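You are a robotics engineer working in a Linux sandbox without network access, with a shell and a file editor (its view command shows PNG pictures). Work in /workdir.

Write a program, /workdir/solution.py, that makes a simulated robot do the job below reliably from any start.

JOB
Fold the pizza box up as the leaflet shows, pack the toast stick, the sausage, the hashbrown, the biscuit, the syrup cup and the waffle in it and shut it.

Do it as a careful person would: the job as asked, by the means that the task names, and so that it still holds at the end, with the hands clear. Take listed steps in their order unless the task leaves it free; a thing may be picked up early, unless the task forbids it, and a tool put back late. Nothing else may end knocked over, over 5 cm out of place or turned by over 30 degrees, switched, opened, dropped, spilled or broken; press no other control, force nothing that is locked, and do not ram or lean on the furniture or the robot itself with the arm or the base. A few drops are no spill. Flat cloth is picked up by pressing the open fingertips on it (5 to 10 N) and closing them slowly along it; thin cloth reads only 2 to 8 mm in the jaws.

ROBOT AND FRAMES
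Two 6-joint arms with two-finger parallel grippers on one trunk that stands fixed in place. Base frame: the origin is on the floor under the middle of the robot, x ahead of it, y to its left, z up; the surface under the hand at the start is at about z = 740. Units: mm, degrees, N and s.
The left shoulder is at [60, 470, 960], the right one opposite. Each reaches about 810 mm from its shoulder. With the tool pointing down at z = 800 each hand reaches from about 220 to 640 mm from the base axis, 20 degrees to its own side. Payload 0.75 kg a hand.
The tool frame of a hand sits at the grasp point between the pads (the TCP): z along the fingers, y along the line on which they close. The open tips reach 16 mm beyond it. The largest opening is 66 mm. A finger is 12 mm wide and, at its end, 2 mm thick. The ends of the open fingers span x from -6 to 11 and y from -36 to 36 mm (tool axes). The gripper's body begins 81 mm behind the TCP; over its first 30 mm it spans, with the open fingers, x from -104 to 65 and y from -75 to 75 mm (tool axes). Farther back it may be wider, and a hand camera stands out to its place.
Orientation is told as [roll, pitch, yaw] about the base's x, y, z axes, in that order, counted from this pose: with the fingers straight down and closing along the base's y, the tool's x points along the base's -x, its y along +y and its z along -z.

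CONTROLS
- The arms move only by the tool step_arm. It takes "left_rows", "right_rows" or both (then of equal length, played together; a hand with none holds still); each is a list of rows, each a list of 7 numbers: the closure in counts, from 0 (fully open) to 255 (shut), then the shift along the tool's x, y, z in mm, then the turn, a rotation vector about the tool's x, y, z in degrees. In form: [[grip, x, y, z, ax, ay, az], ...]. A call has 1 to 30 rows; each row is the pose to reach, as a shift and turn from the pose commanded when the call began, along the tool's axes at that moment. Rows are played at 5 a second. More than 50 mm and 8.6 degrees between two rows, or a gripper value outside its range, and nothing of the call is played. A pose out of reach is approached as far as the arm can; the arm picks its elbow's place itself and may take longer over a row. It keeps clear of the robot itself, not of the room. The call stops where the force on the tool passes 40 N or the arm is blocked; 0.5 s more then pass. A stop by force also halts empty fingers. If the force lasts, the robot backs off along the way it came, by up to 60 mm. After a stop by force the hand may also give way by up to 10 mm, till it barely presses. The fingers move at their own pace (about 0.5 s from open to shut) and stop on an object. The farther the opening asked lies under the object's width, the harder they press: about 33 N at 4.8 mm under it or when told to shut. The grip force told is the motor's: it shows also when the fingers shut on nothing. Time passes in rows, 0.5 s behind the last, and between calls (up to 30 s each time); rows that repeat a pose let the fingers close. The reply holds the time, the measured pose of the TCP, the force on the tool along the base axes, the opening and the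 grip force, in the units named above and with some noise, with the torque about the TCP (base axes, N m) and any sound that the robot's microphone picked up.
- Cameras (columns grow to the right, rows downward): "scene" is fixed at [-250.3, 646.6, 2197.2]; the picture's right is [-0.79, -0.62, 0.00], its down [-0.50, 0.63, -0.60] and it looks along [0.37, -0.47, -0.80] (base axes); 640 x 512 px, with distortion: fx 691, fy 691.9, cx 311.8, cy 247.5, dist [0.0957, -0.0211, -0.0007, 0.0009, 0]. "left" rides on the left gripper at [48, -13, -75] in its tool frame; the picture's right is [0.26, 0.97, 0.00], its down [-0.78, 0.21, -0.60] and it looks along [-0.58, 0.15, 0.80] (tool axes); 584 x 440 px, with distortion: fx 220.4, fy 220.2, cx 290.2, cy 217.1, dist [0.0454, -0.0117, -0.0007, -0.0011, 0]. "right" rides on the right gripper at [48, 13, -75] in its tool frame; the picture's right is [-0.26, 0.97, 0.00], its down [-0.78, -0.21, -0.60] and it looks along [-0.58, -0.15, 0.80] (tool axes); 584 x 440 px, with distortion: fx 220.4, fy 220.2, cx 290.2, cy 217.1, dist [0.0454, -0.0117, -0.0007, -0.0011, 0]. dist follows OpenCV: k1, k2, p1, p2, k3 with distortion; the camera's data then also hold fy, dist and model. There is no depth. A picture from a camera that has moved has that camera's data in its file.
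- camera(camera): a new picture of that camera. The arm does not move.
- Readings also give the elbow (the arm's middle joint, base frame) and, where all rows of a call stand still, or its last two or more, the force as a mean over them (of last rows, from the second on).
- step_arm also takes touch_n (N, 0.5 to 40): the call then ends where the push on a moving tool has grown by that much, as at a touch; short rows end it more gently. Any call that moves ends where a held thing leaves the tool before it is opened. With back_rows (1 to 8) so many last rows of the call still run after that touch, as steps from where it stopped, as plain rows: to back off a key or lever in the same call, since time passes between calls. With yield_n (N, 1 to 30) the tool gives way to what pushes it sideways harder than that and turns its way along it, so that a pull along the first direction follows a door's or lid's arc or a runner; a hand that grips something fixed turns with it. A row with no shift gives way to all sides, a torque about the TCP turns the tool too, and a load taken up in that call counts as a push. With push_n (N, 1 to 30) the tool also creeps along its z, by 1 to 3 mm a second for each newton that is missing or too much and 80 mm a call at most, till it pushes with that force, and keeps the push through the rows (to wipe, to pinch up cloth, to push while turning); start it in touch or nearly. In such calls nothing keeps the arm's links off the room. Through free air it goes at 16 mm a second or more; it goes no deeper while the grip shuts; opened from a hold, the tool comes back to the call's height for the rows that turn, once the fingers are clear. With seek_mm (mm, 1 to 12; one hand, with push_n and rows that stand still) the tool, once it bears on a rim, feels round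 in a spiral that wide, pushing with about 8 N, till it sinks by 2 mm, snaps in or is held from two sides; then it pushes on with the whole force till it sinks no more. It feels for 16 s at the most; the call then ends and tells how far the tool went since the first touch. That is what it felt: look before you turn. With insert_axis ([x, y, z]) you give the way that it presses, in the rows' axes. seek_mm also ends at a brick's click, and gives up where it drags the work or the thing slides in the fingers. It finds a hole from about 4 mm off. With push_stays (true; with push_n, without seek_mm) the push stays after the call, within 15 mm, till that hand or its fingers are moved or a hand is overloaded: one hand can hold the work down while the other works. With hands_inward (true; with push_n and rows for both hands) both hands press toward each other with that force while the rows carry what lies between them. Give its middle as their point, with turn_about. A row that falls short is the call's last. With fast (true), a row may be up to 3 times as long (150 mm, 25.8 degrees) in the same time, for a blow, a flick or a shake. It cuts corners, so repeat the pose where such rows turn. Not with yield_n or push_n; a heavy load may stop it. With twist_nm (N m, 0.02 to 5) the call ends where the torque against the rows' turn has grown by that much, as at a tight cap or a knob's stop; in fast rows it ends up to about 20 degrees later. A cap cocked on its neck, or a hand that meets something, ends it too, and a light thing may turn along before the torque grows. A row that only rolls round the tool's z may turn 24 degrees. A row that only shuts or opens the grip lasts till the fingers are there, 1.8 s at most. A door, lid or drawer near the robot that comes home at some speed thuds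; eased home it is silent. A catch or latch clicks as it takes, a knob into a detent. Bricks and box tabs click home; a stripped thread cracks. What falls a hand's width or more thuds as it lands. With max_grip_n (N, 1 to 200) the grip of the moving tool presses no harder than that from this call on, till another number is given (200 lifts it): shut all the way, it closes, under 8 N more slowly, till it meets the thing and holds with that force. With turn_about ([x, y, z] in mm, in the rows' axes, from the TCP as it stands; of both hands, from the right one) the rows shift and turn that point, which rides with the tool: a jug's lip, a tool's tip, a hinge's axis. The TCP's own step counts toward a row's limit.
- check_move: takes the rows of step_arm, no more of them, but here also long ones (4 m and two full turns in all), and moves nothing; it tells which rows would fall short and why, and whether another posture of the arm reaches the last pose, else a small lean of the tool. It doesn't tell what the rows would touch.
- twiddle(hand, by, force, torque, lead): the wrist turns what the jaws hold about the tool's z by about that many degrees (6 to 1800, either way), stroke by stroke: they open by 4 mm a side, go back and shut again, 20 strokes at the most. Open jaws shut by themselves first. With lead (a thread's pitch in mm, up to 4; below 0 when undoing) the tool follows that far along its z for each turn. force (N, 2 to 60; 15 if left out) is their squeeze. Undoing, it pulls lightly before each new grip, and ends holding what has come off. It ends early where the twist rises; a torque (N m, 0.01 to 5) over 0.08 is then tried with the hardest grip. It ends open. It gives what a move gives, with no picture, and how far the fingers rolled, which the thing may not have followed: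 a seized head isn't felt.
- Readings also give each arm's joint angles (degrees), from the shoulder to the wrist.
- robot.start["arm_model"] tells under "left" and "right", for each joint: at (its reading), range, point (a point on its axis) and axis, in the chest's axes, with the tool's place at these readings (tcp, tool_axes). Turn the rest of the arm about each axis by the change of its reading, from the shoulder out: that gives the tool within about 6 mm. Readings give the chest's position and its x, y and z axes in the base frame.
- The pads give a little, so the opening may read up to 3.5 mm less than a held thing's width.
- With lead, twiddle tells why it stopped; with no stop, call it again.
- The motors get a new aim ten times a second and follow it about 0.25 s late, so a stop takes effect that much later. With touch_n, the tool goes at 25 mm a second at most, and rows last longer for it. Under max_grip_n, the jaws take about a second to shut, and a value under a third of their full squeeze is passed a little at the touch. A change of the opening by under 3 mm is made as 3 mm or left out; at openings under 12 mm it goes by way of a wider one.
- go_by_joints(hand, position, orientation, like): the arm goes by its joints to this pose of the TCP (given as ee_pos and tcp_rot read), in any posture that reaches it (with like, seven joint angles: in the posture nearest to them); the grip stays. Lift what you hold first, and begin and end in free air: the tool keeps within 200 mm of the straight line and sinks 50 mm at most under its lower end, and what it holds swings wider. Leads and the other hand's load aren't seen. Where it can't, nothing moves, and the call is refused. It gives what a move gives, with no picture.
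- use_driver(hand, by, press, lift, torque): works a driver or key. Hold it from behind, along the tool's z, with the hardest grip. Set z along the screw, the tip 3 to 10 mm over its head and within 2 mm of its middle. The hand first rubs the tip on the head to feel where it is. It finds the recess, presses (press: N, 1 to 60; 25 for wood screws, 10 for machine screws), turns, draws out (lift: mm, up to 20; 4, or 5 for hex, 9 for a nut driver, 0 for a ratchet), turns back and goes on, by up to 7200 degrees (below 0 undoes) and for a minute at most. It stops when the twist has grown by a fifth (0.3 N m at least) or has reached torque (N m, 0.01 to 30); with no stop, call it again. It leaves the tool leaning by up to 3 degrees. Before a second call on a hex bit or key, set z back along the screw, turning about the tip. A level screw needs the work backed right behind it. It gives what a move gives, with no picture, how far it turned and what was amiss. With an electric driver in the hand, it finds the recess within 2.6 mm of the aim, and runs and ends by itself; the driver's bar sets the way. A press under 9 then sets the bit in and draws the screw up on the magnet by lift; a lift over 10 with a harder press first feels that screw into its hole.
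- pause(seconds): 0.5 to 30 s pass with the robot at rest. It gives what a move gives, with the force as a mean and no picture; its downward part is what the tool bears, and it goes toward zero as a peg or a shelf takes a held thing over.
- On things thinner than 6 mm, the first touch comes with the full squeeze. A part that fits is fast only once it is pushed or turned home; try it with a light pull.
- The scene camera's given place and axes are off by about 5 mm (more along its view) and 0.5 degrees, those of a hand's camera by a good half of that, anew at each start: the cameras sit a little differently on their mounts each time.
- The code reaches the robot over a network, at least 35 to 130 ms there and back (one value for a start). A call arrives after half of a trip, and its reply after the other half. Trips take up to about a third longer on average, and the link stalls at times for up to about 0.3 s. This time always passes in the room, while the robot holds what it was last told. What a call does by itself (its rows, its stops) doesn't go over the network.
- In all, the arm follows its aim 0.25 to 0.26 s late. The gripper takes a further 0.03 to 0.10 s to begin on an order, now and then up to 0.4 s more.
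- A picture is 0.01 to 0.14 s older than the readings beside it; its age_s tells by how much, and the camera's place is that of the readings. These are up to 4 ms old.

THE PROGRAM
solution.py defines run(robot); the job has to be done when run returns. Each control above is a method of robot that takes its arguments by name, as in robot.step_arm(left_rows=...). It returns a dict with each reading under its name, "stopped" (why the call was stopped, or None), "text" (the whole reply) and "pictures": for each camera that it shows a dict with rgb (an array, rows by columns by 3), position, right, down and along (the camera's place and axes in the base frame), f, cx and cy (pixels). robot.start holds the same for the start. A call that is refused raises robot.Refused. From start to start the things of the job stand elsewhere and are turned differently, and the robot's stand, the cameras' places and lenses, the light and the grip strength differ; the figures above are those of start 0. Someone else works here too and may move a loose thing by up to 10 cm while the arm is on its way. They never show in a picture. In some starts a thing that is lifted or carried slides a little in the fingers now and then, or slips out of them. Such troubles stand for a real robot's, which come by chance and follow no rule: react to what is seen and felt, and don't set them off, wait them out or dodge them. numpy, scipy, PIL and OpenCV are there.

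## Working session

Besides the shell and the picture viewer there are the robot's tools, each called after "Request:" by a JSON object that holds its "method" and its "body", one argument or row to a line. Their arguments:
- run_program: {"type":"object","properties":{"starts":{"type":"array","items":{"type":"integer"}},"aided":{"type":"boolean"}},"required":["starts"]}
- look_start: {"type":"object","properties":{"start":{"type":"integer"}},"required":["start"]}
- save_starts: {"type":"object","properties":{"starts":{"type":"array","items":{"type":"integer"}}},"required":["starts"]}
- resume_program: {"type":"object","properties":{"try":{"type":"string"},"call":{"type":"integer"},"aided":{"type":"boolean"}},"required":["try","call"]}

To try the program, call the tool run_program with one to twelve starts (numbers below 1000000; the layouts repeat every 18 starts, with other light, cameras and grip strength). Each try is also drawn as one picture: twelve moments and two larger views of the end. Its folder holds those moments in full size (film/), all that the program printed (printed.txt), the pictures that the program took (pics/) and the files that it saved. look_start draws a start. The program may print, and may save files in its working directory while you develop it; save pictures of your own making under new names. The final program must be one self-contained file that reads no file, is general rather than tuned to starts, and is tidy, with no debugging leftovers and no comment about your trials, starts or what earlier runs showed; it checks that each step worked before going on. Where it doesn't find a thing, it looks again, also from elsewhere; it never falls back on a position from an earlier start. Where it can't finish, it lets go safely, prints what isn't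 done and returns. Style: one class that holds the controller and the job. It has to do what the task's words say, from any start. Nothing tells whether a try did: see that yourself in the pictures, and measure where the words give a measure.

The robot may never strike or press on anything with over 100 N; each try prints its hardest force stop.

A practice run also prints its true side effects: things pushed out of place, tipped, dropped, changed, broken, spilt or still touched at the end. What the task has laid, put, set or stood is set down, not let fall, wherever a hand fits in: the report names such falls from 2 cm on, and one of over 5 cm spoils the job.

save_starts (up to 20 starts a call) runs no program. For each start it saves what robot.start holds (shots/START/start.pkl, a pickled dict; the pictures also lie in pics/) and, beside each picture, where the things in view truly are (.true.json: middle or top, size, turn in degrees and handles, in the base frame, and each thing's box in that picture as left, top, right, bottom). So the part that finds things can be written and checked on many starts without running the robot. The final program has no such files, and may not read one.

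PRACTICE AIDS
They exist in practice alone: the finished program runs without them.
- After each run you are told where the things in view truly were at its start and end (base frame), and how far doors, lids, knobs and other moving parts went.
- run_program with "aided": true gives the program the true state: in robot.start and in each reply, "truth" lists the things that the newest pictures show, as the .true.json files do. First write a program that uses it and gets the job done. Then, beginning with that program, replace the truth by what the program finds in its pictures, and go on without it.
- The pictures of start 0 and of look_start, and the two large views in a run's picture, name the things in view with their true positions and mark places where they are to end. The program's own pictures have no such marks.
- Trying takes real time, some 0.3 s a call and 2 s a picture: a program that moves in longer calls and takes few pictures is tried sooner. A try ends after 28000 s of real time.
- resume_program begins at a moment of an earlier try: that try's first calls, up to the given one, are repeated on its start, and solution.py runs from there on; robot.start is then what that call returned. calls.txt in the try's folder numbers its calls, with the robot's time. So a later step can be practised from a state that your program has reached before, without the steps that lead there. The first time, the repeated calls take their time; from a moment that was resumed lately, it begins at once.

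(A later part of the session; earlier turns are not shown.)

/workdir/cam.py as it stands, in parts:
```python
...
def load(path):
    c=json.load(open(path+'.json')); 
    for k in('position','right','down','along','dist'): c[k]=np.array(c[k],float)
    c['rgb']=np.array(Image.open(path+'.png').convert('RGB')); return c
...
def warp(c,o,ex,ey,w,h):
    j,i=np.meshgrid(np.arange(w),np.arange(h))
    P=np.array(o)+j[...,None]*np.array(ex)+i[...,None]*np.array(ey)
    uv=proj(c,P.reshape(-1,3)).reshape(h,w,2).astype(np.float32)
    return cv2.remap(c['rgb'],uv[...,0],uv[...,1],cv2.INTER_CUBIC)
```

Request:
{"method": "run_program", "body": {
  "starts": [1]
}}

```text
start 1: the program ran to its end; ended at 10 s after 21 calls; force stops 0; side effects: none; picture: runs/003_start1/film.png
truly, at the start (base frame, mm): pizza box middle [410.0, -128.0, 741.0], turned 153.0 degrees; toast stick middle [383.0, 187.0, 762.0], turned 5.0 degrees; pizza box inside top [410.0, -129.0, 743.0], turned 153.0 degrees; sausage middle [370.0, 247.0, 762.0], turned 0.0 degrees; hashbrown middle [331.0, 325.0, 760.0], turned 91.0 degrees; biscuit middle [421.0, 329.0, 764.0], turned 3.0 degrees; syrup cup middle [326.0, 420.0, 763.0], turned 3.0 degrees; waffle middle [416.0, 416.0, 760.0], turned 6.0 degrees; pizza box right front ear middle [360.0, 42.0, 741.0], turned to -0.0 degrees (shut 90.0, open 0.0); pizza box right side middle [301.0, -71.0, 741.0], turned to 0.0 degrees (shut 90.0, open 0.0); pizza box front wall middle [469.0, -14.0, 741.0], turned to -0.0 degrees (shut 90.0, open 0.0); pizza box wall top middle [483.0, 13.0, 741.0], turned to -0.0 degrees (shut 90.0, open 0.0); serving board middle [377.0, 302.0, 746.0], turned 3.0 degrees; pizza box right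 back ear middle [243.0, -185.0, 741.0], turned to 0.0 degrees (shut 90.0, open 0.0); pizza box inner wall middle [496.0, 39.0, 741.0], turned to 0.0 degrees (shut 90.0, open 0.0); pizza box back wall middle [351.0, -242.0, 741.0], turned to -0.0 degrees (shut 90.0, open 0.0)
truly, at the end (base frame, mm): pizza box middle [410.0, -128.0, 741.0], turned 153.0 degrees; toast stick middle [383.0, 187.0, 762.0], turned 5.0 degrees; pizza box inside top [410.0, -129.0, 743.0], turned 153.0 degrees; sausage middle [370.0, 247.0, 762.0], turned 0.0 degrees; hashbrown middle [331.0, 325.0, 760.0], turned 91.0 degrees; biscuit middle [421.0, 329.0, 764.0], turned 3.0 degrees; syrup cup middle [326.0, 420.0, 763.0], turned 3.0 degrees; waffle middle [416.0, 416.0, 760.0], turned 6.0 degrees; pizza box right front ear middle [360.0, 42.0, 741.0], turned to -0.0 degrees (shut 90.0, open 0.0); pizza box right side middle [301.0, -71.0, 741.0], turned to 0.0 degrees (shut 90.0, open 0.0); pizza box front wall middle [469.0, -14.0, 741.0], turned to -0.0 degrees (shut 90.0, open 0.0); pizza box wall top middle [483.0, 13.0, 741.0], turned to -0.0 degrees (shut 90.0, open 0.0); serving board middle [377.0, 302.0, 746.0], turned 3.0 degrees; pizza box right back ear middle [243.0, -185.0, 741.0], turned to 0.0 degrees (shut 90.0, open 0.0); pizza box inner wall middle [496.0, 39.0, 741.0], turned to 0.0 degrees (shut 90.0, open 0.0); pizza box back wall middle [351.0, -242.0, 741.0], turned to -0.0 degrees (shut 90.0, open 0.0)
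truly, parts that move: pizza box right front ear turns from 90 (shut) to 0 (open) degrees: -0 at the start, -0 to -0 on the way, -0 at the end; pizza box right side turns from 90 (shut) to 0 (open) degrees: 0 at the start, 0 to 0 on the way, 0 at the end; pizza box front wall turns from 90 (shut) to 0 (open) degrees: -0 at the start, -0 to -0 on the way, -0 at the end; pizza box wall top turns from 90 (shut) to 0 (open) degrees: -0 at the start, -0 to -0 on the way, -0 at the end; pizza box right back ear turns from 90 (shut) to 0 (open) degrees: 0 at the start, 0 to 0 on the way, 0 at the end; pizza box inner wall turns from 90 (shut) to 0 (open) degrees: 0 at the start, 0 to 0 on the way, 0 at the end; pizza box back wall turns from 90 (shut) to 0 (open) degrees: -0 at the start, -0 to -0 on the way, -0 at the end; pizza box left front ear turns from 90 (shut) to 0 (open) degrees: -0 at the start, -0 to -0 on the way, -0 at the end
{'stopped': None, 'text': 'left hand would fall short: row 1, 2, 3, 4 (row 1: joint 2 at its end (1 is at the shoulder); short by 7.0 mm and 0.0 degrees; no clear posture reaches the last pose from here)', 'left hand would fall short': 'row 1, 2, 3, 4 (row 1: joint 2 at its end (1 is at the shoulder); short by 7.0 mm and 0.0 degrees; no clear posture reaches the last pose from here)', 'pictures': {}}
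CHECK {'stopped': None, 'text': 'every row is in reach', 'every row is in reach': '', 'pictures': {}}
move left [384. 434. 997.] -> [387.8, 431.9, 993.6] [0.3, 0.7, -0.1] None
CHECK {'stopped': None, 'text': 'right hand would fall short: row 6, 7, 8, 9, 10, 11, 12, 13, 14, 15 (row 6: the arm is stretched; short by 3.0 mm and 0.0 degrees; no clear posture reaches the last pose from here)', 'right hand would fall short': 'row 6, 7, 8, 9, 10, 11, 12, 13, 14, 15 (row 6: the arm is stretched; short by 3.0 mm and 0.0 degrees; no clear posture reaches the last pose from here)', 'pictures': {}}
CHECK {'stopped': None, 'text': 'right hand would fall short: row 9, 10, 11, 12, 13, 14 (row 9: the arm is stretched; short by 20.0 mm and 2.0 degrees; no clear posture reaches the last pose from here)', 'right hand would fall short': 'row 9, 10, 11, 12, 13, 14 (row 9: the arm is stretched; short by 20.0 mm and 2.0 degrees; no clear posture reaches the last pose from here)', 'pictures': {}}
CHECK {'stopped': None, 'text': 'right hand would fall short: row 11, 12, 13, 14, 15, 16, 17 (row 11: the arm is stretched; short by 11.0 mm and 1.0 degrees; no clear posture reaches the last pose from here)', 'right hand would fall short': 'row 11, 12, 13, 14, 15, 16, 17 (row 11: the arm is stretched; short by 11.0 mm and 1.0 degrees; no clear posture reaches the last pose from here)', 'pictures': {}}
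CHECK {'stopped': None, 'text': 'right hand would fall short: row 15, 16 (row 15: the arm is stretched; short by 24.0 mm and 2.0 degrees; no clear posture reaches the last pose from here; it does with the tool turned by [12.0, -27.0, 0.0] degrees about the base axes)', 'right hand would fall short': 'row 15, 16 (row 15: the arm is stretched; short by 24.0 mm and 2.0 degrees; no clear posture reaches the last pose from here; it does with the tool turned by [12.0, -27.0, 0.0] degrees about the base axes)', 'pictures': {}}
CHECK {'stopped': None, 'text': 'every row is in reach', 'every row is in reach': '', 'pictures': {}}
move right [286.  18. 944.] -> [286.2, 18.6, 943.7] [-0.8, 0.6, 0.3] None
```

```bash
cd /workdir; cat > kin.py <<'EOF'
import numpy as np
from scipy.spatial.transform import Rotation as Rot
R0=np.diag([-1.,1,-1])
def rpy(r): return Rot.from_euler('xyz',r,degrees=True).as_matrix()@R0
def torpy(R): return Rot.from_matrix(R@R0).as_euler('xyz',degrees=True)
def rot(axis,deg):
    a=np.array(axis,float); return Rot.from_rotvec(a/np.linalg.norm(a)*np.radians(deg)).as_matrix()
SH={'left':np.array([60,470,960.]),'right':np.array([60,-470,960.])}
L1,L2,L3,OFF=305.94,300.,199.7,11.31
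X,Y,Z=np.eye(3)
def fk(h,q):
    """q: six joints; left arm mirrored in 1,5,7"""
    s=-1 if h=='left' else 1
    A=rot(Z,s*q[0]); U=A@rot(Y,q[1]); F=U@rot(Y,q[2])
    e=SH[h]+U@np.array([60,0,300.]); w=e+F@Z*L2
    T=F@rot(Z,s*q[3])@rot(Y,q[4])@rot(Z,s*q[5])
    return w+T@Z*L3,T,e,w
def ik(h,p,R):
    s=-1 if h=='left' else 1
    w=np.array(p)-R[:,2]*L3-SH[h]
    az=np.degrees(np.arctan2(w[1],w[0])); r=np.hypot(w[0],w[1]); d=np.hypot(r,w[2])
    c=(d*d-L1*L1-L2*L2)/(2*L1*L2)
    if abs(c)>1: return None
    b=np.arccos(c); a=np.arctan2(r,w[2])-np.arctan2(L2*np.sin(b),L1+L2*np.cos(b))
    q2=np.degrees(a)-OFF; q3=np.degrees(b)+OFF
    M=(rot(Z,az)@rot(Y,q2+q3)).T@R
    q5=np.degrees(np.arccos(np.clip(M[2,2],-1,1)))
    q4=np.degrees(np.arctan2(M[1,2],M[0,2])); q6=np.degrees(np.arctan2(M[2,1],-M[2,0]))
    return np.array([s*az,q2,q3,s*q4,q5,s*q6])
def ok(h,p,R,m=3):
    q=ik(h,p,R)
    return q is not None and -104+m<q[1]<70-m and 22<q[2]<178-m and q[4]<126-m and abs(q[3])<175-m and abs(q[5])<175-m
EOF
python3 -c "
from kin import *
import pickle
for i in range(0,18,4):
    s=pickle.load(open(f'shots/{i}/start.pkl','rb'))
    for h in('left','right'):
        q=np.array(s['arm_model'][h]['at'])[[0,1,3,4,5,6]]
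        p,T,e,w=fk(h,q); print(h,q,(p-s[h+'_ee_pos']).round(1),(torpy(T)-s[h+'_tcp_rot']).round(1), (ik(h,s[h+'_ee_pos'],rpy(s[h+'_tcp_rot']))-q).round(1))
p,T,e,w=fk('right',[30.1, 21.0,  87.8, 15.4, 99.8, 27.8]);print(p,torpy(T),'339.9, -247.3, 953.6  0.1, 32.3, 1.1')
"
```

```text
left [52.7  20.07 71.66  0.12 89.25 52.45] [ 0.2 -0.4 -0.2] [ 0.   0.1 -0. ] [ 0.  -0.1  0.2 -0.1 -0.1  0.1]
right [4.171e+01 1.145e+01 8.154e+01 4.000e-02 8.784e+01 4.139e+01] [ 0.3  0.3 -0. ] [-0.  0.  0.] [ 0.  -0.1  0.1 -0.  -0.1  0. ]
left [4.170e+01 1.163e+01 8.498e+01 2.000e-02 8.429e+01 4.146e+01] [ 0.2 -0.2  0. ] [-0.   0.1 -0. ] [ 0.  -0.1  0.1 -0.1 -0.1  0.1]
right [ 4.459e+01  2.271e+01  7.627e+01 -3.000e-02  8.191e+01  4.429e+01] [ 0.3  0.3 -0.2] [-0.  0.  0.] [-0.  -0.1  0.2  0.  -0.1 -0. ]
left [51.64 15.05 71.6   0.1  94.38 51.44] [ 0.4 -0.6 -0.2] [ 0.  0. -0.] [-0.  -0.2  0.2  0.  -0.1 -0. ]
right [ 5.008e+01  5.380e+00  8.034e+01 -2.000e-02  9.511e+01  4.986e+01] [0.3 0.6 0.1] [-0.  0.  0.] [-0.  -0.2  0.2  0.  -0.1 -0. ]
left [ 4.263e+01  1.543e+01  8.252e+01 -1.000e-02  8.301e+01  4.247e+01] [ 0.1 -0.3  0.1] [ 0.1  0.  -0.1] [-0.  -0.1  0.1  0.  -0.1  0. ]
right [ 5.404e+01  2.604e+01  6.409e+01 -5.000e-02  9.080e+01  5.378e+01] [ 0.1  0.3 -0.2] [0.  0.  0.1] [-0.  -0.1  0.1 -0.   0.   0. ]
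left [12.74  6.34 92.4   0.16 81.96 12.57] [ 0.6 -0.3  0.2] [-0.  0. -0.] [-0.  -0.1  0.2 -0.  -0.1  0. ]
right [ 6.210e+01  2.624e+01  7.474e+01 -6.000e-02  7.988e+01  6.178e+01] [ 0.1  0.3 -0.2] [0.  0.1 0. ] [ 0.  -0.1  0.1 -0.1 -0.   0.1]
[ 340.23073078 -247.15295775  953.24771173] [ 0.12322061 32.38246833  1.08136277] 339.9, -247.3, 953.6  0.1, 32.3, 1.1
```

```bash
cd /workdir; cat > ctl.py <<'EOF'
class C:
    def __init__(s,robot):
        s.r=robot; st=robot.start
        s.cmd={h:(np.array(st[h+'_ee_pos'],float),rpy(st[h+'_tcp_rot'])) for h in('left','right')}
        s.last=st; s.g={'left':0,'right':0}
    def pose(s,h): return np.array(s.last[h+'_ee_pos'],float),rpy(s.last[h+'_tcp_rot'])
    def move(s,h,p,R,g=None,step=30,**kw):
        p0,Rc=s.cmd[h]; p=np.array(p,float)
        if g is None: g=s.g[h]
        s.g[h]=g
        d=Rc.T@(p-p0); rv=Rot.from_matrix(Rc.T@R).as_rotvec(degrees=True)
        n=int(max(1,np.ceil(np.linalg.norm(d)/step),np.ceil(np.linalg.norm(rv)/7)))
        rows=[[g,*(d*k/n),*(rv*k/n)] for k in range(1,n+1)]
        rows=[[float(x) for x in r] for r in rows]
        o=s.r.step_arm(**{h+'_rows':rows},**kw); s.cmd[h]=(p,R); s.last=o
        print('move',h,p.round(),torpy(R).round(),'->',o[h+'_ee_pos'],o[h+'_tcp_rot'],o['stopped'],[v for k,v in o.items() if 'reach' in k])
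        return o
EOF
cat > job.py <<'EOF'
def run(robot):
    c=C(robot)
    B=np.array([610,194,740.]); U=np.array([67,-404,0.]); V=np.array([143,25,260.])
    n=np.cross(U,V); n/=np.linalg.norm(n)
    if n[0]>0: n=-n
    for h,us in(('left',(.14,.38)),('right',(.62,.86))):
        home=c.cmd[h]; sg=-1 if h=='left' else 1
        c.move(h,[450,-sg*250,1000],rpy([0,-20,sg*20]))
        for u in us:
            for v in (.72,.45):
                P=B+u*U+v*V; best=None
                look=np.array([-.45,-sg*.13,.88])
                for pitch in range(-70,-20,5):
                    for yaw in range(-40,50,5):
                        for dist in (135,150,170,190):
                            R=rpy([0,pitch,yaw]); d=R@look
                            tcp=P-d*dist-R@np.array([48,sg*13,-75])
                            pts=np.array([[0,36,16],[0,-36,16],[-104,75,-81],[-104,-75,-81],[65,75,-81],[65,-75,-81]])@R.T+tcp
                            if ((pts-B)@n).min()<22 or pts[:,2].min()<790 or not ok(h,tcp,R): continue
                            sc=-(d@n)/dist**2
                            if best is None or sc>best[0]: best=(sc,tcp,R)
                if best is None: print('none',u,v); continue
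                c.move(h,best[1],best[2])
                robot.camera(camera=h)
        c.move(h,[450,-sg*250,1000],rpy([0,-20,sg*20]))
EOF
cat kin.py ctl.py job.py > solution.py
```

```text
(no output)
```

Request:
{"method": "run_program", "body": {
  "starts": [1]
}}

```text
start 1: the program ran to its end; ended at 24 s after 20 calls; force stops 0; side effects: none; picture: runs/004_start1/film.png
truly, at the start (base frame, mm): pizza box middle [410.0, -128.0, 741.0], turned 153.0 degrees; toast stick middle [383.0, 187.0, 762.0], turned 5.0 degrees; pizza box inside top [410.0, -129.0, 743.0], turned 153.0 degrees; sausage middle [370.0, 247.0, 762.0], turned 0.0 degrees; hashbrown middle [331.0, 325.0, 760.0], turned 91.0 degrees; biscuit middle [421.0, 329.0, 764.0], turned 3.0 degrees; syrup cup middle [326.0, 420.0, 763.0], turned 3.0 degrees; waffle middle [416.0, 416.0, 760.0], turned 6.0 degrees; pizza box right front ear middle [360.0, 42.0, 741.0], turned to -0.0 degrees (shut 90.0, open 0.0); pizza box right side middle [301.0, -71.0, 741.0], turned to 0.0 degrees (shut 90.0, open 0.0); pizza box front wall middle [469.0, -14.0, 741.0], turned to -0.0 degrees (shut 90.0, open 0.0); pizza box wall top middle [483.0, 13.0, 741.0], turned to -0.0 degrees (shut 90.0, open 0.0); serving board middle [377.0, 302.0, 746.0], turned 3.0 degrees; pizza box right back ear middle [243.0, -185.0, 741.0], turned to 0.0 degrees (shut 90.0, open 0.0); pizza box inner wall middle [496.0, 39.0, 741.0], turned to 0.0 degrees (shut 90.0, open 0.0); pizza box back wall middle [351.0, -242.0, 741.0], turned to -0.0 degrees (shut 90.0, open 0.0)
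truly, at the end (base frame, mm): pizza box middle [410.0, -128.0, 741.0], turned 153.0 degrees; toast stick middle [383.0, 187.0, 762.0], turned 5.0 degrees; pizza box inside top [410.0, -129.0, 743.0], turned 153.0 degrees; sausage middle [370.0, 247.0, 762.0], turned 0.0 degrees; hashbrown middle [331.0, 325.0, 760.0], turned 91.0 degrees; biscuit middle [421.0, 329.0, 764.0], turned 3.0 degrees; syrup cup middle [326.0, 420.0, 763.0], turned 3.0 degrees; waffle middle [416.0, 416.0, 760.0], turned 6.0 degrees; pizza box left back ear middle [461.0, -298.0, 741.0], turned to 0.0 degrees (shut 90.0, open 0.0); serving board middle [377.0, 302.0, 746.0], turned 3.0 degrees; pizza box left side middle [520.0, -184.0, 741.0], turned to 0.0 degrees (shut 90.0, open 0.0); pizza box back wall middle [351.0, -242.0, 741.0], turned to -0.0 degrees (shut 90.0, open 0.0); pizza box left lid wing middle [394.0, -406.0, 741.0], turned to 0.0 degrees (shut 90.0, open 0.0); pizza box lid middle [295.0, -351.0, 741.0], turned to 0.0 degrees (shut 90.0, open 0.0); pizza box inner wall middle [496.0, 39.0, 741.0], turned to 0.0 degrees (shut 90.0, open 0.0); pizza box right back ear middle [243.0, -185.0, 741.0], turned to 0.0 degrees (shut 90.0, open 0.0)
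truly, parts that move: pizza box right front ear turns from 90 (shut) to 0 (open) degrees: -0 at the start, -0 to -0 on the way, -0 at the end; pizza box right side turns from 90 (shut) to 0 (open) degrees: 0 at the start, 0 to 0 on the way, 0 at the end; pizza box front wall turns from 90 (shut) to 0 (open) degrees: -0 at the start, -0 to -0 on the way, -0 at the end; pizza box wall top turns from 90 (shut) to 0 (open) degrees: -0 at the start, -0 to -0 on the way, -0 at the end; pizza box right back ear turns from 90 (shut) to 0 (open) degrees: 0 at the start, 0 to 0 on the way, 0 at the end; pizza box inner wall turns from 90 (shut) to 0 (open) degrees: 0 at the start, 0 to 0 on the way, 0 at the end; pizza box back wall turns from 90 (shut) to 0 (open) degrees: -0 at the start, -0 to -0 on the way, -0 at the end; pizza box left front ear turns from 90 (shut) to 0 (open) degrees: -0 at the start, -0 to -0 on the way, -0 at the end
move left [ 450.  250. 1000.] [ -0. -20. -20.] -> [447.0, 253.2, 999.2] [0.3, -19.5, -20.2] None []
move left [684. 154. 953.] [  0. -40.  -5.] -> [683.9, 156.0, 943.1] [1.0, -38.9, -5.6] None []
move left [648. 144. 886.] [  0. -35.   0.] -> [648.3, 146.5, 864.2] [1.6, -33.4, -0.8] None []
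move left [683.  72. 949.] [ -0. -50. -20.] -> [686.2, 74.4, 940.5] [1.4, -49.1, -20.8] None []
move left [645.  55. 884.] [ -0. -45. -10.] -> [648.1, 53.8, 874.0] [0.4, -44.7, -10.4] None []
move left [ 450.  250. 1000.] [ -0. -20. -20.] -> [452.8, 247.0, 994.0] [0.6, -19.8, -20.5] None []
move right [ 450. -250. 1000.] [  0. -20.  20.] -> [450.9, -251.6, 995.5] [0.5, -19.4, 19.5] None []
move right [697. -53. 939.] [  0. -60.  20.] -> [697.3, -53.4, 939.5] [1.1, -59.3, 18.8] None []
move right [675. -55. 875.] [  0. -50.  20.] -> [676.3, -53.2, 878.5] [0.9, -50.0, 19.0] None []
move right [ 730. -145.  946.] [  0. -50.  20.] -> [730.0, -146.5, 940.9] [1.0, -49.4, 19.0] None []
move right [ 695. -151.  882.] [  0. -40.  20.] -> [695.8, -151.0, 866.4] [0.7, -39.0, 19.4] None []
move right [ 450. -250. 1000.] [  0. -20.  20.] -> [451.2, -249.8, 993.7] [0.8, -19.8, 19.7] None []
```

```bash
cd /workdir; python3 -c "
from cam import *
import glob
fs=sorted(glob.glob('runs/004_start1/pics/0*.png'))[3:]
B=np.array([610,194,740.]); U=np.array([67,-404,0.]); V=np.array([143,25,260.])
W=Image.new('RGB',(480*4,420*2))
k=0
for a,u in enumerate((.14,.38,.62,.86)):
  for b,v in enumerate((.72,.45)):
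    c=load(fs[k][:-4]);k+=1
    ex=U/410*.3; ey=-V/298*.3
    im=warp(c,B+u*U+v*V-240*ex-190*ey,ex,ey,480,420)
    im=np.clip((im.astype(float)-20)*1.9,0,255).astype(np.uint8)
    W.paste(Image.fromarray(im),(a*480,b*420))
W.save('v/a.png')
"
```

```text
(no output)
```

View /workdir/v/a.png

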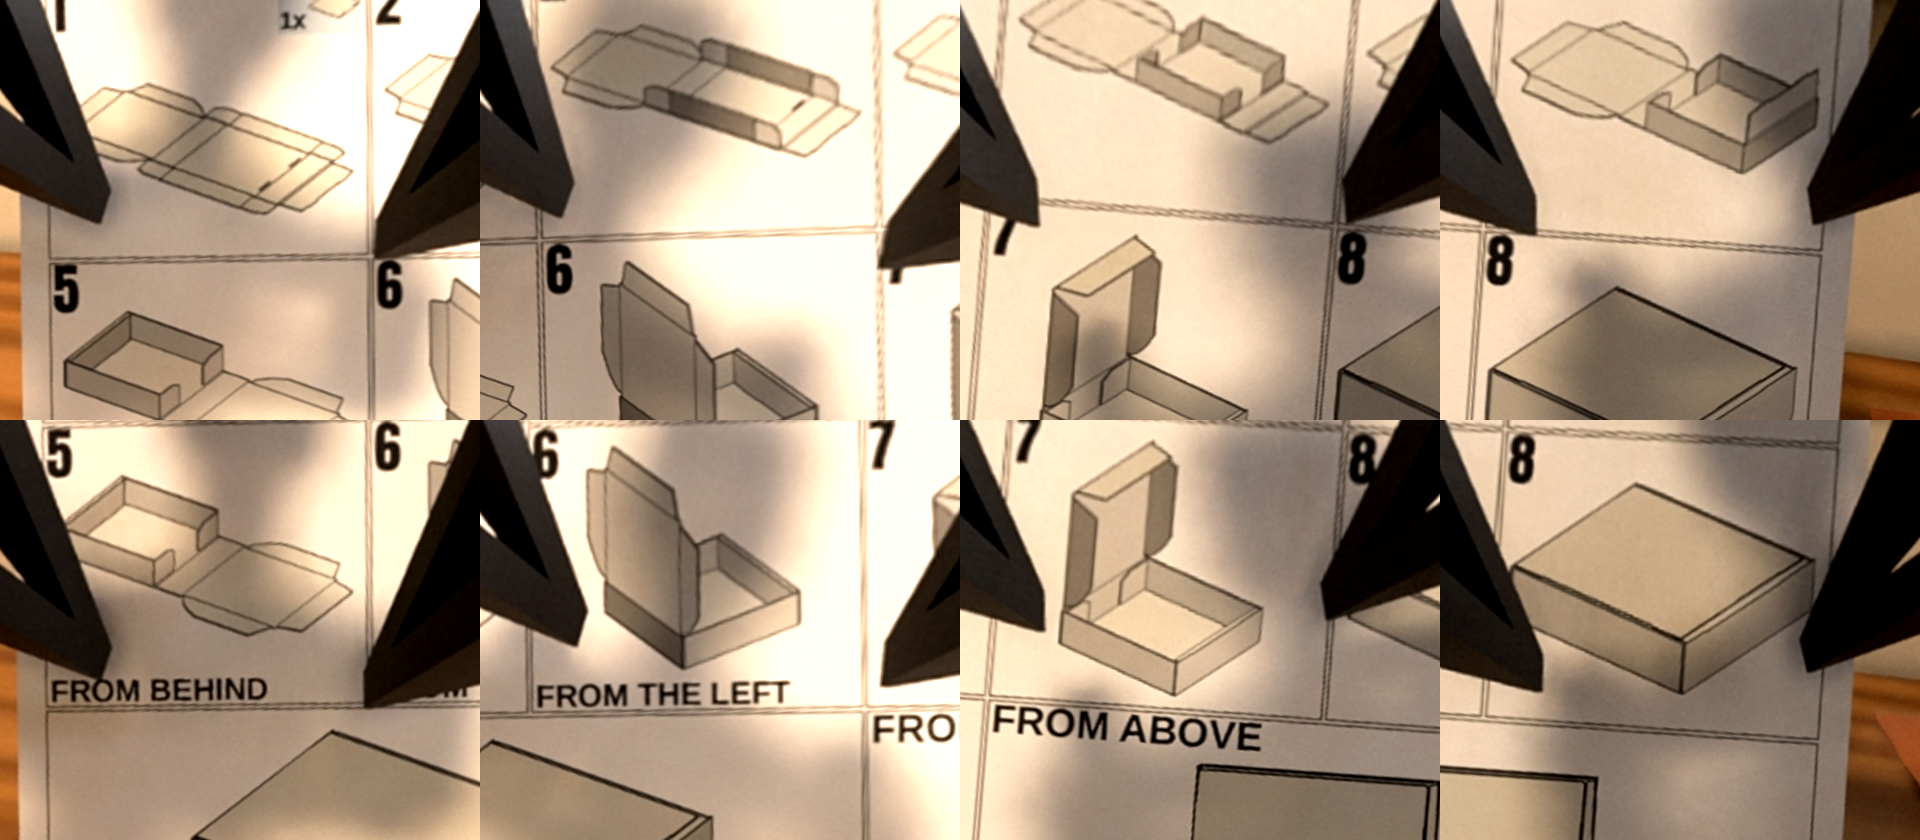

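```bash
cd /workdir; cat > v/geo.py <<'EOF'
import json,numpy as np,collections,sys
sys.path.insert(0,'/workdir')
acc=collections.defaultdict(list)
for i in range(18):
    d={}
    for c in ['scene','left','right']:
        for t in json.load(open(f'shots/{i}/pics/000_{c}.true.json'))['things']: d[t['name']]=t
    o=np.array(d['pizza box']['centre'])[:2]; a=np.radians(d['pizza box']['yaw']-180)
    R=np.array([[np.cos(a),-np.sin(a)],[np.sin(a),np.cos(a)]])
    for n,t in d.items():
        if 'pivot' in t:
            acc[n].append(np.r_[(np.array(t['centre'][:2])-o)@R,(np.array(t['pivot'][:2])-o)@R, (np.array(t['handles'][0][:2])-o)@R if 'handles' in t else [0,0]])
for n,v in acc.items(): print(n,len(v),np.mean(v,0).round(1))
EOF
python3 v/geo.py
python3 -c "
from cam import *
ims=[]
for s in (12,17):
    c=load(f'shots/{s}/pics/000_scene')
    t=json.load(open(f'shots/{s}/pics/000_scene.true.json'))['things'][0]
    a=np.radians(t['yaw']-180); X=np.array([np.cos(a),np.sin(a),0]);Y=np.array([-np.sin(a),np.cos(a),0])
    o=np.array(t['centre']);o[2]=743
    ims.append(warp(c,o+X*180+Y*250,-Y/2.5,-X/2.5,1700,900))
Image.fromarray(ims[0]).save('v/a.png')
"
```

```text
pizza box front wall 18 [  0.2 128.3   0.2 101.5   0.    0. ]
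pizza box wall top 18 [  0.4 158.1   0.3 154.6   0.    0. ]
pizza box inner wall 17 [  0.3 187.6   0.3 161.4   0.5 205.7]
pizza box right front ear 17 [-122.8  127.8 -123.4   98.4 -118.4  150.4]
pizza box right side 18 [-123.2    0.3  -96.5    0.2    0.     0. ]
pizza box left front ear 10 [123.3 127.1 123.9  97.7 112.7 149.8]
pizza box left side 8 [122.9  -0.4  96.2  -0.2   0.    0. ]
pizza box right back ear 11 [-123.1 -127.2 -123.9  -97.9 -119.  -149.8]
pizza box back wall 9 [  -0.5 -128.4   -0.4 -101.6    0.     0. ]
pizza box left back ear 1 [ 121.3 -128.1  122.4  -99.   111.1 -150.9]
```

View /workdir/v/a.png

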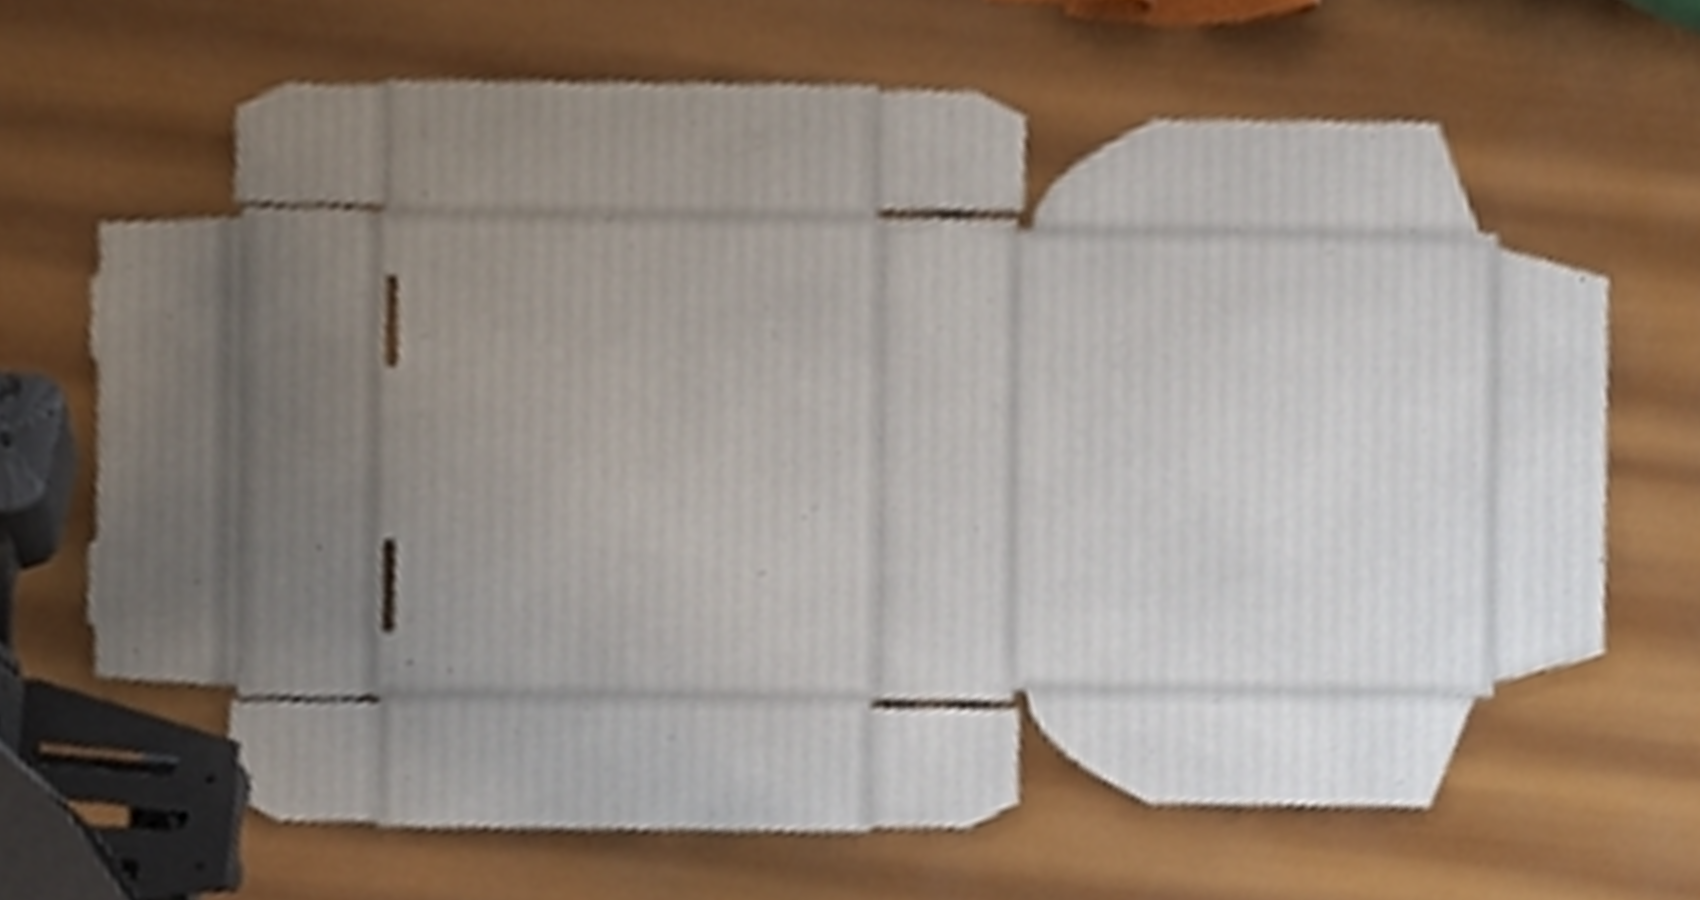

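```bash
cd /workdir; cat > job.py <<'EOF'
import pickle
def run(robot):
    c=C(robot); log=[]
    t=[t for t in robot.start['truth'] if t['name']=='pizza box'][0]
    o=np.array(t['centre']); Rb=rot(Z,t['yaw']-180)
    rng=np.random.default_rng(1)
    park={'left':([250,380,1000],rpy([0,0,0])),'right':([250,-600,1000],rpy([0,0,0]))}
    c.move('left',*park['left']); c.move('right',*park['right'])
    log.append(('scene',c.last,robot.camera(camera='scene')))
    for h,N in(('right',26),('left',14)):
        sg=-1 if h=='left' else 1
        n=0; az=0
        while n<N:
            P=o+Rb@np.array([rng.uniform(-80,80),rng.uniform(-250,150) if h=='right' else rng.uniform(0,200),0])
            yaw=rng.uniform(-90,110) if h=='right' else rng.uniform(-110,0)
            R=rot(Z,yaw)@rpy([rng.uniform(-30,30),rng.uniform(-40,25),0])
            d=R@np.array([-.45,-sg*.13,.88])
            if d[2]>-.5: continue
            tcp=P-d*rng.uniform(150,260)-R@np.array([48,sg*13,-75])
            if not ok(h,tcp,R,8) or tcp[2]<800 or tcp[0]<260 or tcp[0]>540: continue
            q=ik(h,tcp,R)
            if abs(q[3])>80 or q[4]<20 or abs(q[5])>130: continue
            p0,Rc=c.cmd[h]; rv=Rot.from_matrix(Rc.T@R).as_rotvec()
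            if np.linalg.norm(rv)>1.6: continue
            if not all(ok(h,p0+(tcp-p0)*k,Rc@Rot.from_rotvec(rv*k).as_matrix()) for k in np.linspace(0,1,12)): continue
            c.move(h,tcp,R,g=0 if n%4 else 255)
            c.last=robot.pause(seconds=0.5)
            log.append((h,c.last,robot.camera(camera=h),c.cmd[h])); n+=1
        p,R=c.cmd[h]
        c.move(h,[350,-sg*350,1000],rpy([0,0,0])); c.move(h,*park[h])
    pickle.dump((robot.start,log),open('cal.pkl','wb'))
EOF
cat kin.py ctl.py job.py > solution.py
```

```text
(no output)
```

Request:
{"method": "run_program", "body": {
  "starts": [1,16],
  "aided": true
}}

```text
start 1: the program ran to its end; ended at 149 s after 127 calls; force stops 0; side effects: none; picture: runs/005_start1/film.png
truly, at the start (base frame, mm): pizza box middle [410.0, -128.0, 741.0], turned 153.0 degrees; toast stick middle [383.0, 187.0, 762.0], turned 5.0 degrees; pizza box inside top [410.0, -129.0, 743.0], turned 153.0 degrees; sausage middle [370.0, 247.0, 762.0], turned 0.0 degrees; hashbrown middle [331.0, 325.0, 760.0], turned 91.0 degrees; biscuit middle [421.0, 329.0, 764.0], turned 3.0 degrees; syrup cup middle [326.0, 420.0, 763.0], turned 3.0 degrees; waffle middle [416.0, 416.0, 760.0], turned 6.0 degrees; pizza box right front ear middle [360.0, 42.0, 741.0], turned to -0.0 degrees (shut 90.0, open 0.0); pizza box right side middle [301.0, -71.0, 741.0], turned to 0.0 degrees (shut 90.0, open 0.0); pizza box front wall middle [469.0, -14.0, 741.0], turned to -0.0 degrees (shut 90.0, open 0.0); pizza box wall top middle [483.0, 13.0, 741.0], turned to -0.0 degrees (shut 90.0, open 0.0); serving board middle [377.0, 302.0, 746.0], turned 3.0 degrees; pizza box right back ear middle [243.0, -185.0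, 741.0], turned to 0.0 degrees (shut 90.0, open 0.0); pizza box inner wall middle [496.0, 39.0, 741.0], turned to 0.0 degrees (shut 90.0, open 0.0); pizza box back wall middle [351.0, -242.0, 741.0], turned to -0.0 degrees (shut 90.0, open 0.0)
truly, at the end (base frame, mm): pizza box middle [410.0, -128.0, 741.0], turned 153.0 degrees; toast stick middle [383.0, 187.0, 762.0], turned 5.0 degrees; pizza box inside top [410.0, -129.0, 743.0], turned 153.0 degrees; sausage middle [370.0, 247.0, 762.0], turned 0.0 degrees; hashbrown middle [331.0, 325.0, 760.0], turned 91.0 degrees; biscuit middle [421.0, 329.0, 764.0], turned 3.0 degrees; syrup cup middle [326.0, 420.0, 763.0], turned 3.0 degrees; waffle middle [416.0, 416.0, 760.0], turned 6.0 degrees; pizza box lid flap middle [241.0, -456.0, 741.0], turned to 0.0 degrees (shut 90.0, open 0.0); serving board middle [377.0, 302.0, 746.0], turned 3.0 degrees; pizza box left lid wing middle [394.0, -406.0, 741.0], turned to 0.0 degrees (shut 90.0, open 0.0); pizza box lid middle [295.0, -351.0, 741.0], turned to 0.0 degrees (shut 90.0, open 0.0); pizza box right lid wing middle [193.0, -303.0, 741.0], turned to 0.0 degrees (shut 90.0, open 0.0); pizza box right front ear middle [360.0, 42.0, 741.0], turned to -0.0 degrees (shut 90.0, open 0.0); pizza box left back ear middle [461.0, -298.0, 741.0], turned to 0.0 degrees (shut 90.0, open 0.0); pizza box back wall middle [351.0, -242.0, 741.0], turned to -0.0 degrees (shut 90.0, open 0.0)
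truly, parts that move: pizza box right front ear turns from 90 (shut) to 0 (open) degrees: -0 at the start, -0 to -0 on the way, -0 at the end; pizza box right side turns from 90 (shut) to 0 (open) degrees: 0 at the start, 0 to 0 on the way, 0 at the end; pizza box front wall turns from 90 (shut) to 0 (open) degrees: -0 at the start, -0 to -0 on the way, -0 at the end; pizza box wall top turns from 90 (shut) to 0 (open) degrees: -0 at the start, -0 to -0 on the way, -0 at the end; pizza box right back ear turns from 90 (shut) to 0 (open) degrees: 0 at the start, 0 to 0 on the way, 0 at the end; pizza box inner wall turns from 90 (shut) to 0 (open) degrees: 0 at the start, 0 to 0 on the way, 0 at the end; pizza box back wall turns from 90 (shut) to 0 (open) degrees: -0 at the start, -0 to -0 on the way, -0 at the end; pizza box lid flap turns from 90 (shut) to 0 (open) degrees: 0 at the start, 0 to 0 on the way, 0 at the end
807.] [-12. -29.  13.] -> [342.1, 2.4, 810.7] [-11.1, -29.0, 12.4] None []
move right [ 329. -108.  806.] [ 11. -27. -14.] -> [329.6, -107.8, 803.5] [10.1, -26.6, -13.7] None []
move right [ 317. -257.  821.] [  3. -14. -26.] -> [317.2, -252.7, 820.3] [3.0, -14.0, -25.4] None []
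move right [ 302. -154.  810.] [  3.  -3. -63.] -> [301.6, -154.3, 813.9] [4.1, -2.5, -62.3] None []
move right [ 417. -192.  822.] [25. 16. -5.] -> [415.3, -191.3, 823.8] [25.7, 15.5, -5.5] None []
move right [432.  -1. 884.] [ 13.  23. -37.] -> [428.9, 0.6, 887.7] [13.1, 23.1, -37.0] None []
move right [ 340. -310.  825.] [-11.  -5. -57.] -> [339.1, -306.8, 819.4] [-11.6, -4.4, -56.9] None []
move right [ 388. -329.  895.] [17. 20. 22.] -> [386.1, -326.9, 894.4] [17.4, 20.1, 22.5] None []
move right [ 350. -350. 1000.] [0. 0. 0.] -> [349.7, -348.7, 998.1] [1.1, 0.7, 0.0] None []
move right [ 250. -600. 1000.] [0. 0. 0.] -> [248.6, -596.5, 994.2] [1.6, 0.0, 0.0] None []
move left [400.  12. 830.] [ 11. -19. -64.] -> [401.5, 18.1, 827.3] [11.9, -17.8, -64.4] None []
move left [484.  62. 823.] [ 19. -20. -91.] -> [488.9, 64.5, 824.6] [20.0, -20.0, -90.4] None []
move left [261. -66. 809.] [  1. -32. -18.] -> [263.4, -63.3, 805.0] [2.6, -31.8, -19.4] None []
move left [439. 109. 856.] [ 14.  -9. -84.] -> [439.0, 111.7, 841.7] [13.0, -6.8, -84.3] None []
move left [383.  54. 830.] [ 19. -18. -90.] -> [386.7, 57.9, 818.9] [18.8, -16.5, -89.9] None []
move left [487. 139. 825.] [-30. -26. -62.] -> [488.3, 144.0, 824.9] [-28.8, -25.6, -62.6] None []
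move left [441.  70. 865.] [-23.  -6. -69.] -> [440.5, 72.3, 862.0] [-22.7, -5.7, -69.2] None []
move left [436.  39. 812.] [ 21.   6. -84.] -> [437.4, 40.9, 807.6] [20.6, 6.9, -84.1] None []
move left [303. -47. 840.] [ -8. -21.  -5.] -> [304.1, -42.3, 823.1] [-6.2, -21.0, -5.4] None []
move left [364.  28. 858.] [  3.  -1. -71.] -> [363.6, 29.6, 855.4] [3.3, -0.1, -70.3] None []
move left [425.  78. 835.] [-11.  12. -73.] -> [426.6, 80.9, 830.4] [-10.1, 12.3, -72.8] None []
move left [450.  10. 819.] [ 22. -22. -32.] -> [449.6, 11.9, 815.6] [22.8, -21.7, -32.0] None []
move left [455.  90. 828.] [-21.  23. -10.] -> [457.6, 93.1, 826.4] [-20.0, 23.2, -8.8] None []
move left [440. -61. 805.] [-12. -17. -16.] -> [439.3, -59.3, 798.3] [-10.5, -16.9, -16.1] None []
move left [ 350.  350. 1000.] [0. 0. 0.] -> [353.5, 344.9, 999.7] [0.2, -0.2, 0.2] None []
move left [ 250.  380. 1000.] [0. 0. 0.] -> [252.4, 380.6, 1001.5] [0.0, -0.7, 0.3] None []

start 16: the program ran to its end; ended at 159 s after 127 calls; force stops 0; side effects: none; picture: runs/005_start16/film.png
truly, at the start (base frame, mm): pizza box middle [391.0, -163.0, 741.0], turned 146.0 degrees; toast stick middle [452.0, 113.0, 762.0], turned 26.0 degrees; pizza box inside top [390.0, -164.0, 743.0], turned 146.0 degrees; sausage middle [419.0, 164.0, 762.0], turned 21.0 degrees; hashbrown middle [355.0, 223.0, 760.0], turned 112.0 degrees; biscuit middle [437.0, 259.0, 764.0], turned 24.0 degrees; syrup cup middle [317.0, 310.0, 763.0], turned 24.0 degrees; waffle middle [402.0, 339.0, 760.0], turned 27.0 degrees; pizza box right side middle [289.0, -94.0, 741.0], turned to 0.0 degrees (shut 90.0, open 0.0); pizza box right front ear middle [361.0, 12.0, 741.0], turned to -0.0 degrees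 (shut 90.0, open 0.0); pizza box right back ear middle [218.0, -199.0, 741.0], turned to 0.0 degrees (shut 90.0, open 0.0); pizza box front wall middle [463.0, -56.0, 741.0], turned to -0.0 degrees (shut 90.0, open 0.0); pizza box wall top middle [480.0, -32.0, 741.0], turned to -0.0 degrees (shut 90.0, open 0.0); pizza box inner wall middle [496.0, -7.0, 741.0], turned to 0.0 degrees (shut 90.0, open 0.0); pizza box back wall middle [319.0, -269.0, 741.0], turned to -0.0 degrees (shut 90.0, open 0.0); serving board middle [406.0, 218.0, 746.0], turned 24.0 degrees
truly, at the end (base frame, mm): pizza box middle [391.0, -163.0, 741.0], turned 146.0 degrees; toast stick middle [452.0, 113.0, 762.0], turned 26.0 degrees; pizza box inside top [390.0, -164.0, 743.0], turned 146.0 degrees; sausage middle [419.0, 164.0, 762.0], turned 21.0 degrees; hashbrown middle [355.0, 223.0, 760.0], turned 112.0 degrees; biscuit middle [437.0, 259.0, 764.0], turned 24.0 degrees; syrup cup middle [317.0, 310.0, 763.0], turned 24.0 degrees; waffle middle [402.0, 339.0, 760.0], turned 27.0 degrees; pizza box lid flap middle [184.0, -469.0, 741.0], turned to 0.0 degrees (shut 90.0, open 0.0); pizza box left lid wing middle [342.0, -437.0, 741.0], turned to 0.0 degrees (shut 90.0, open 0.0); serving board middle [406.0, 218.0, 746.0], turned 24.0 degrees; pizza box lid middle [251.0, -371.0, 741.0], turned to 0.0 degrees (shut 90.0, open 0.0); pizza box right lid wing middle [155.0, -311.0, 741.0], turned to 0.0 degrees (shut 90.0, open 0.0); pizza box left back ear middle [422.0, -337.0, 741.0], turned to 0.0 degrees (shut 90.0, open 0.0); pizza box back wall middle [319.0, -269.0, 741.0], turned to -0.0 degrees (shut 90.0, open 0.0)
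truly, parts that move: pizza box right side turns from 90 (shut) to 0 (open) degrees: 0 at the start, 0 to 0 on the way, 0 at the end; pizza box right front ear turns from 90 (shut) to 0 (open) degrees: -0 at the start, -0 to -0 on the way, -0 at the end; pizza box right back ear turns from 90 (shut) to 0 (open) degrees: 0 at the start, 0 to 0 on the way, 0 at the end; pizza box front wall turns from 90 (shut) to 0 (open) degrees: -0 at the start, -0 to -0 on the way, -0 at the end; pizza box wall top turns from 90 (shut) to 0 (open) degrees: -0 at the start, -0 to -0 on the way, -0 at the end; pizza box inner wall turns from 90 (shut) to 0 (open) degrees: 0 at the start, 0 to 0 on the way, 0 at the end; pizza box back wall turns from 90 (shut) to 0 (open) degrees: -0 at the start, -0 to -0 on the way, -0 at the end; pizza box lid flap turns from 90 (shut) to 0 (open) degrees: 0 at the start, 0 to 0 on the way, 0 at the end
834.] [-24.  -9. -40.] -> [363.7, -65.0, 835.4] [-23.6, -8.9, -39.5] None []
move right [ 279. -286.  821.] [  3. -14. -26.] -> [278.5, -281.3, 820.7] [2.6, -13.6, -26.2] None []
move right [ 419. -103.  823.] [ 4. 17. 39.] -> [419.7, -103.3, 822.8] [3.9, 16.2, 38.3] None []
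move right [ 393. -229.  822.] [25. 16. -5.] -> [391.4, -226.4, 816.0] [24.9, 16.5, -5.0] None []
move right [429. -40. 884.] [ 13.  23. -37.] -> [426.4, -40.5, 887.5] [13.0, 23.0, -37.0] None []
move right [ 293. -334.  825.] [-11.  -5. -57.] -> [292.3, -331.1, 823.4] [-11.6, -4.4, -56.9] None []
move right [ 348. -360.  895.] [17. 20. 22.] -> [345.1, -358.9, 894.7] [17.3, 20.4, 22.2] None []
move right [ 407. -276.  832.] [ 14. -13.  88.] -> [402.5, -276.5, 832.9] [14.7, -14.1, 87.4] None []
move right [ 350. -350. 1000.] [0. 0. 0.] -> [348.1, -350.5, 993.9] [0.6, 1.2, 0.1] None []
move right [ 250. -600. 1000.] [0. 0. 0.] -> [245.8, -596.4, 993.1] [1.4, 0.2, 0.0] None []
move left [391. -31. 830.] [ 11. -19. -64.] -> [392.7, -28.3, 828.3] [12.1, -18.1, -64.6] None []
move left [476.  11. 823.] [ 19. -20. -91.] -> [478.8, 13.9, 820.7] [19.4, -19.3, -90.1] None []
move left [440.  62. 856.] [ 14.  -9. -84.] -> [442.1, 62.7, 843.0] [13.6, -7.4, -84.5] None []
move left [376.  15. 830.] [ 19. -18. -90.] -> [376.1, 17.9, 815.2] [18.9, -16.2, -90.0] None []
move left [485.  93. 825.] [-30. -26. -62.] -> [487.6, 97.9, 823.7] [-28.6, -25.6, -62.7] None []
move left [437.  32. 865.] [-23.  -6. -69.] -> [437.2, 30.7, 864.6] [-22.8, -5.7, -69.3] None []
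move left [435.  -5. 812.] [ 21.   6. -84.] -> [435.0, -5.1, 811.4] [20.9, 6.7, -84.3] None []
move left [293. -82. 840.] [ -8. -21.  -5.] -> [294.0, -77.6, 822.4] [-6.0, -20.9, -5.8] None []
move left [359.  -7. 858.] [  3.  -1. -71.] -> [361.1, -5.4, 857.5] [3.5, -0.6, -70.5] None []
move left [414.  81. 893.] [-10.  -2. -84.] -> [417.7, 86.3, 877.9] [-10.5, -0.4, -83.3] None []
move left [323. -34. 818.] [ 11. -26. -41.] -> [324.0, -31.1, 816.2] [11.4, -26.2, -41.2] None []
move left [339. -55. 836.] [-10. -10. -13.] -> [342.5, -52.7, 835.1] [-9.0, -10.4, -13.4] None []
move left [413.  60. 867.] [ -8.  -6. -38.] -> [416.8, 63.2, 853.9] [-7.2, -5.7, -37.3] None []
move left [351. -60. 841.] [ 15. -17. -75.] -> [349.4, -55.4, 838.3] [15.3, -15.9, -74.7] None []
move left [ 350.  350. 1000.] [0. 0. 0.] -> [353.2, 351.5, 997.2] [0.3, 0.0, -0.1] None []
move left [ 250.  380. 1000.] [0. 0. 0.] -> [253.9, 380.0, 1000.5] [0.0, -0.6, -0.2] None []
```

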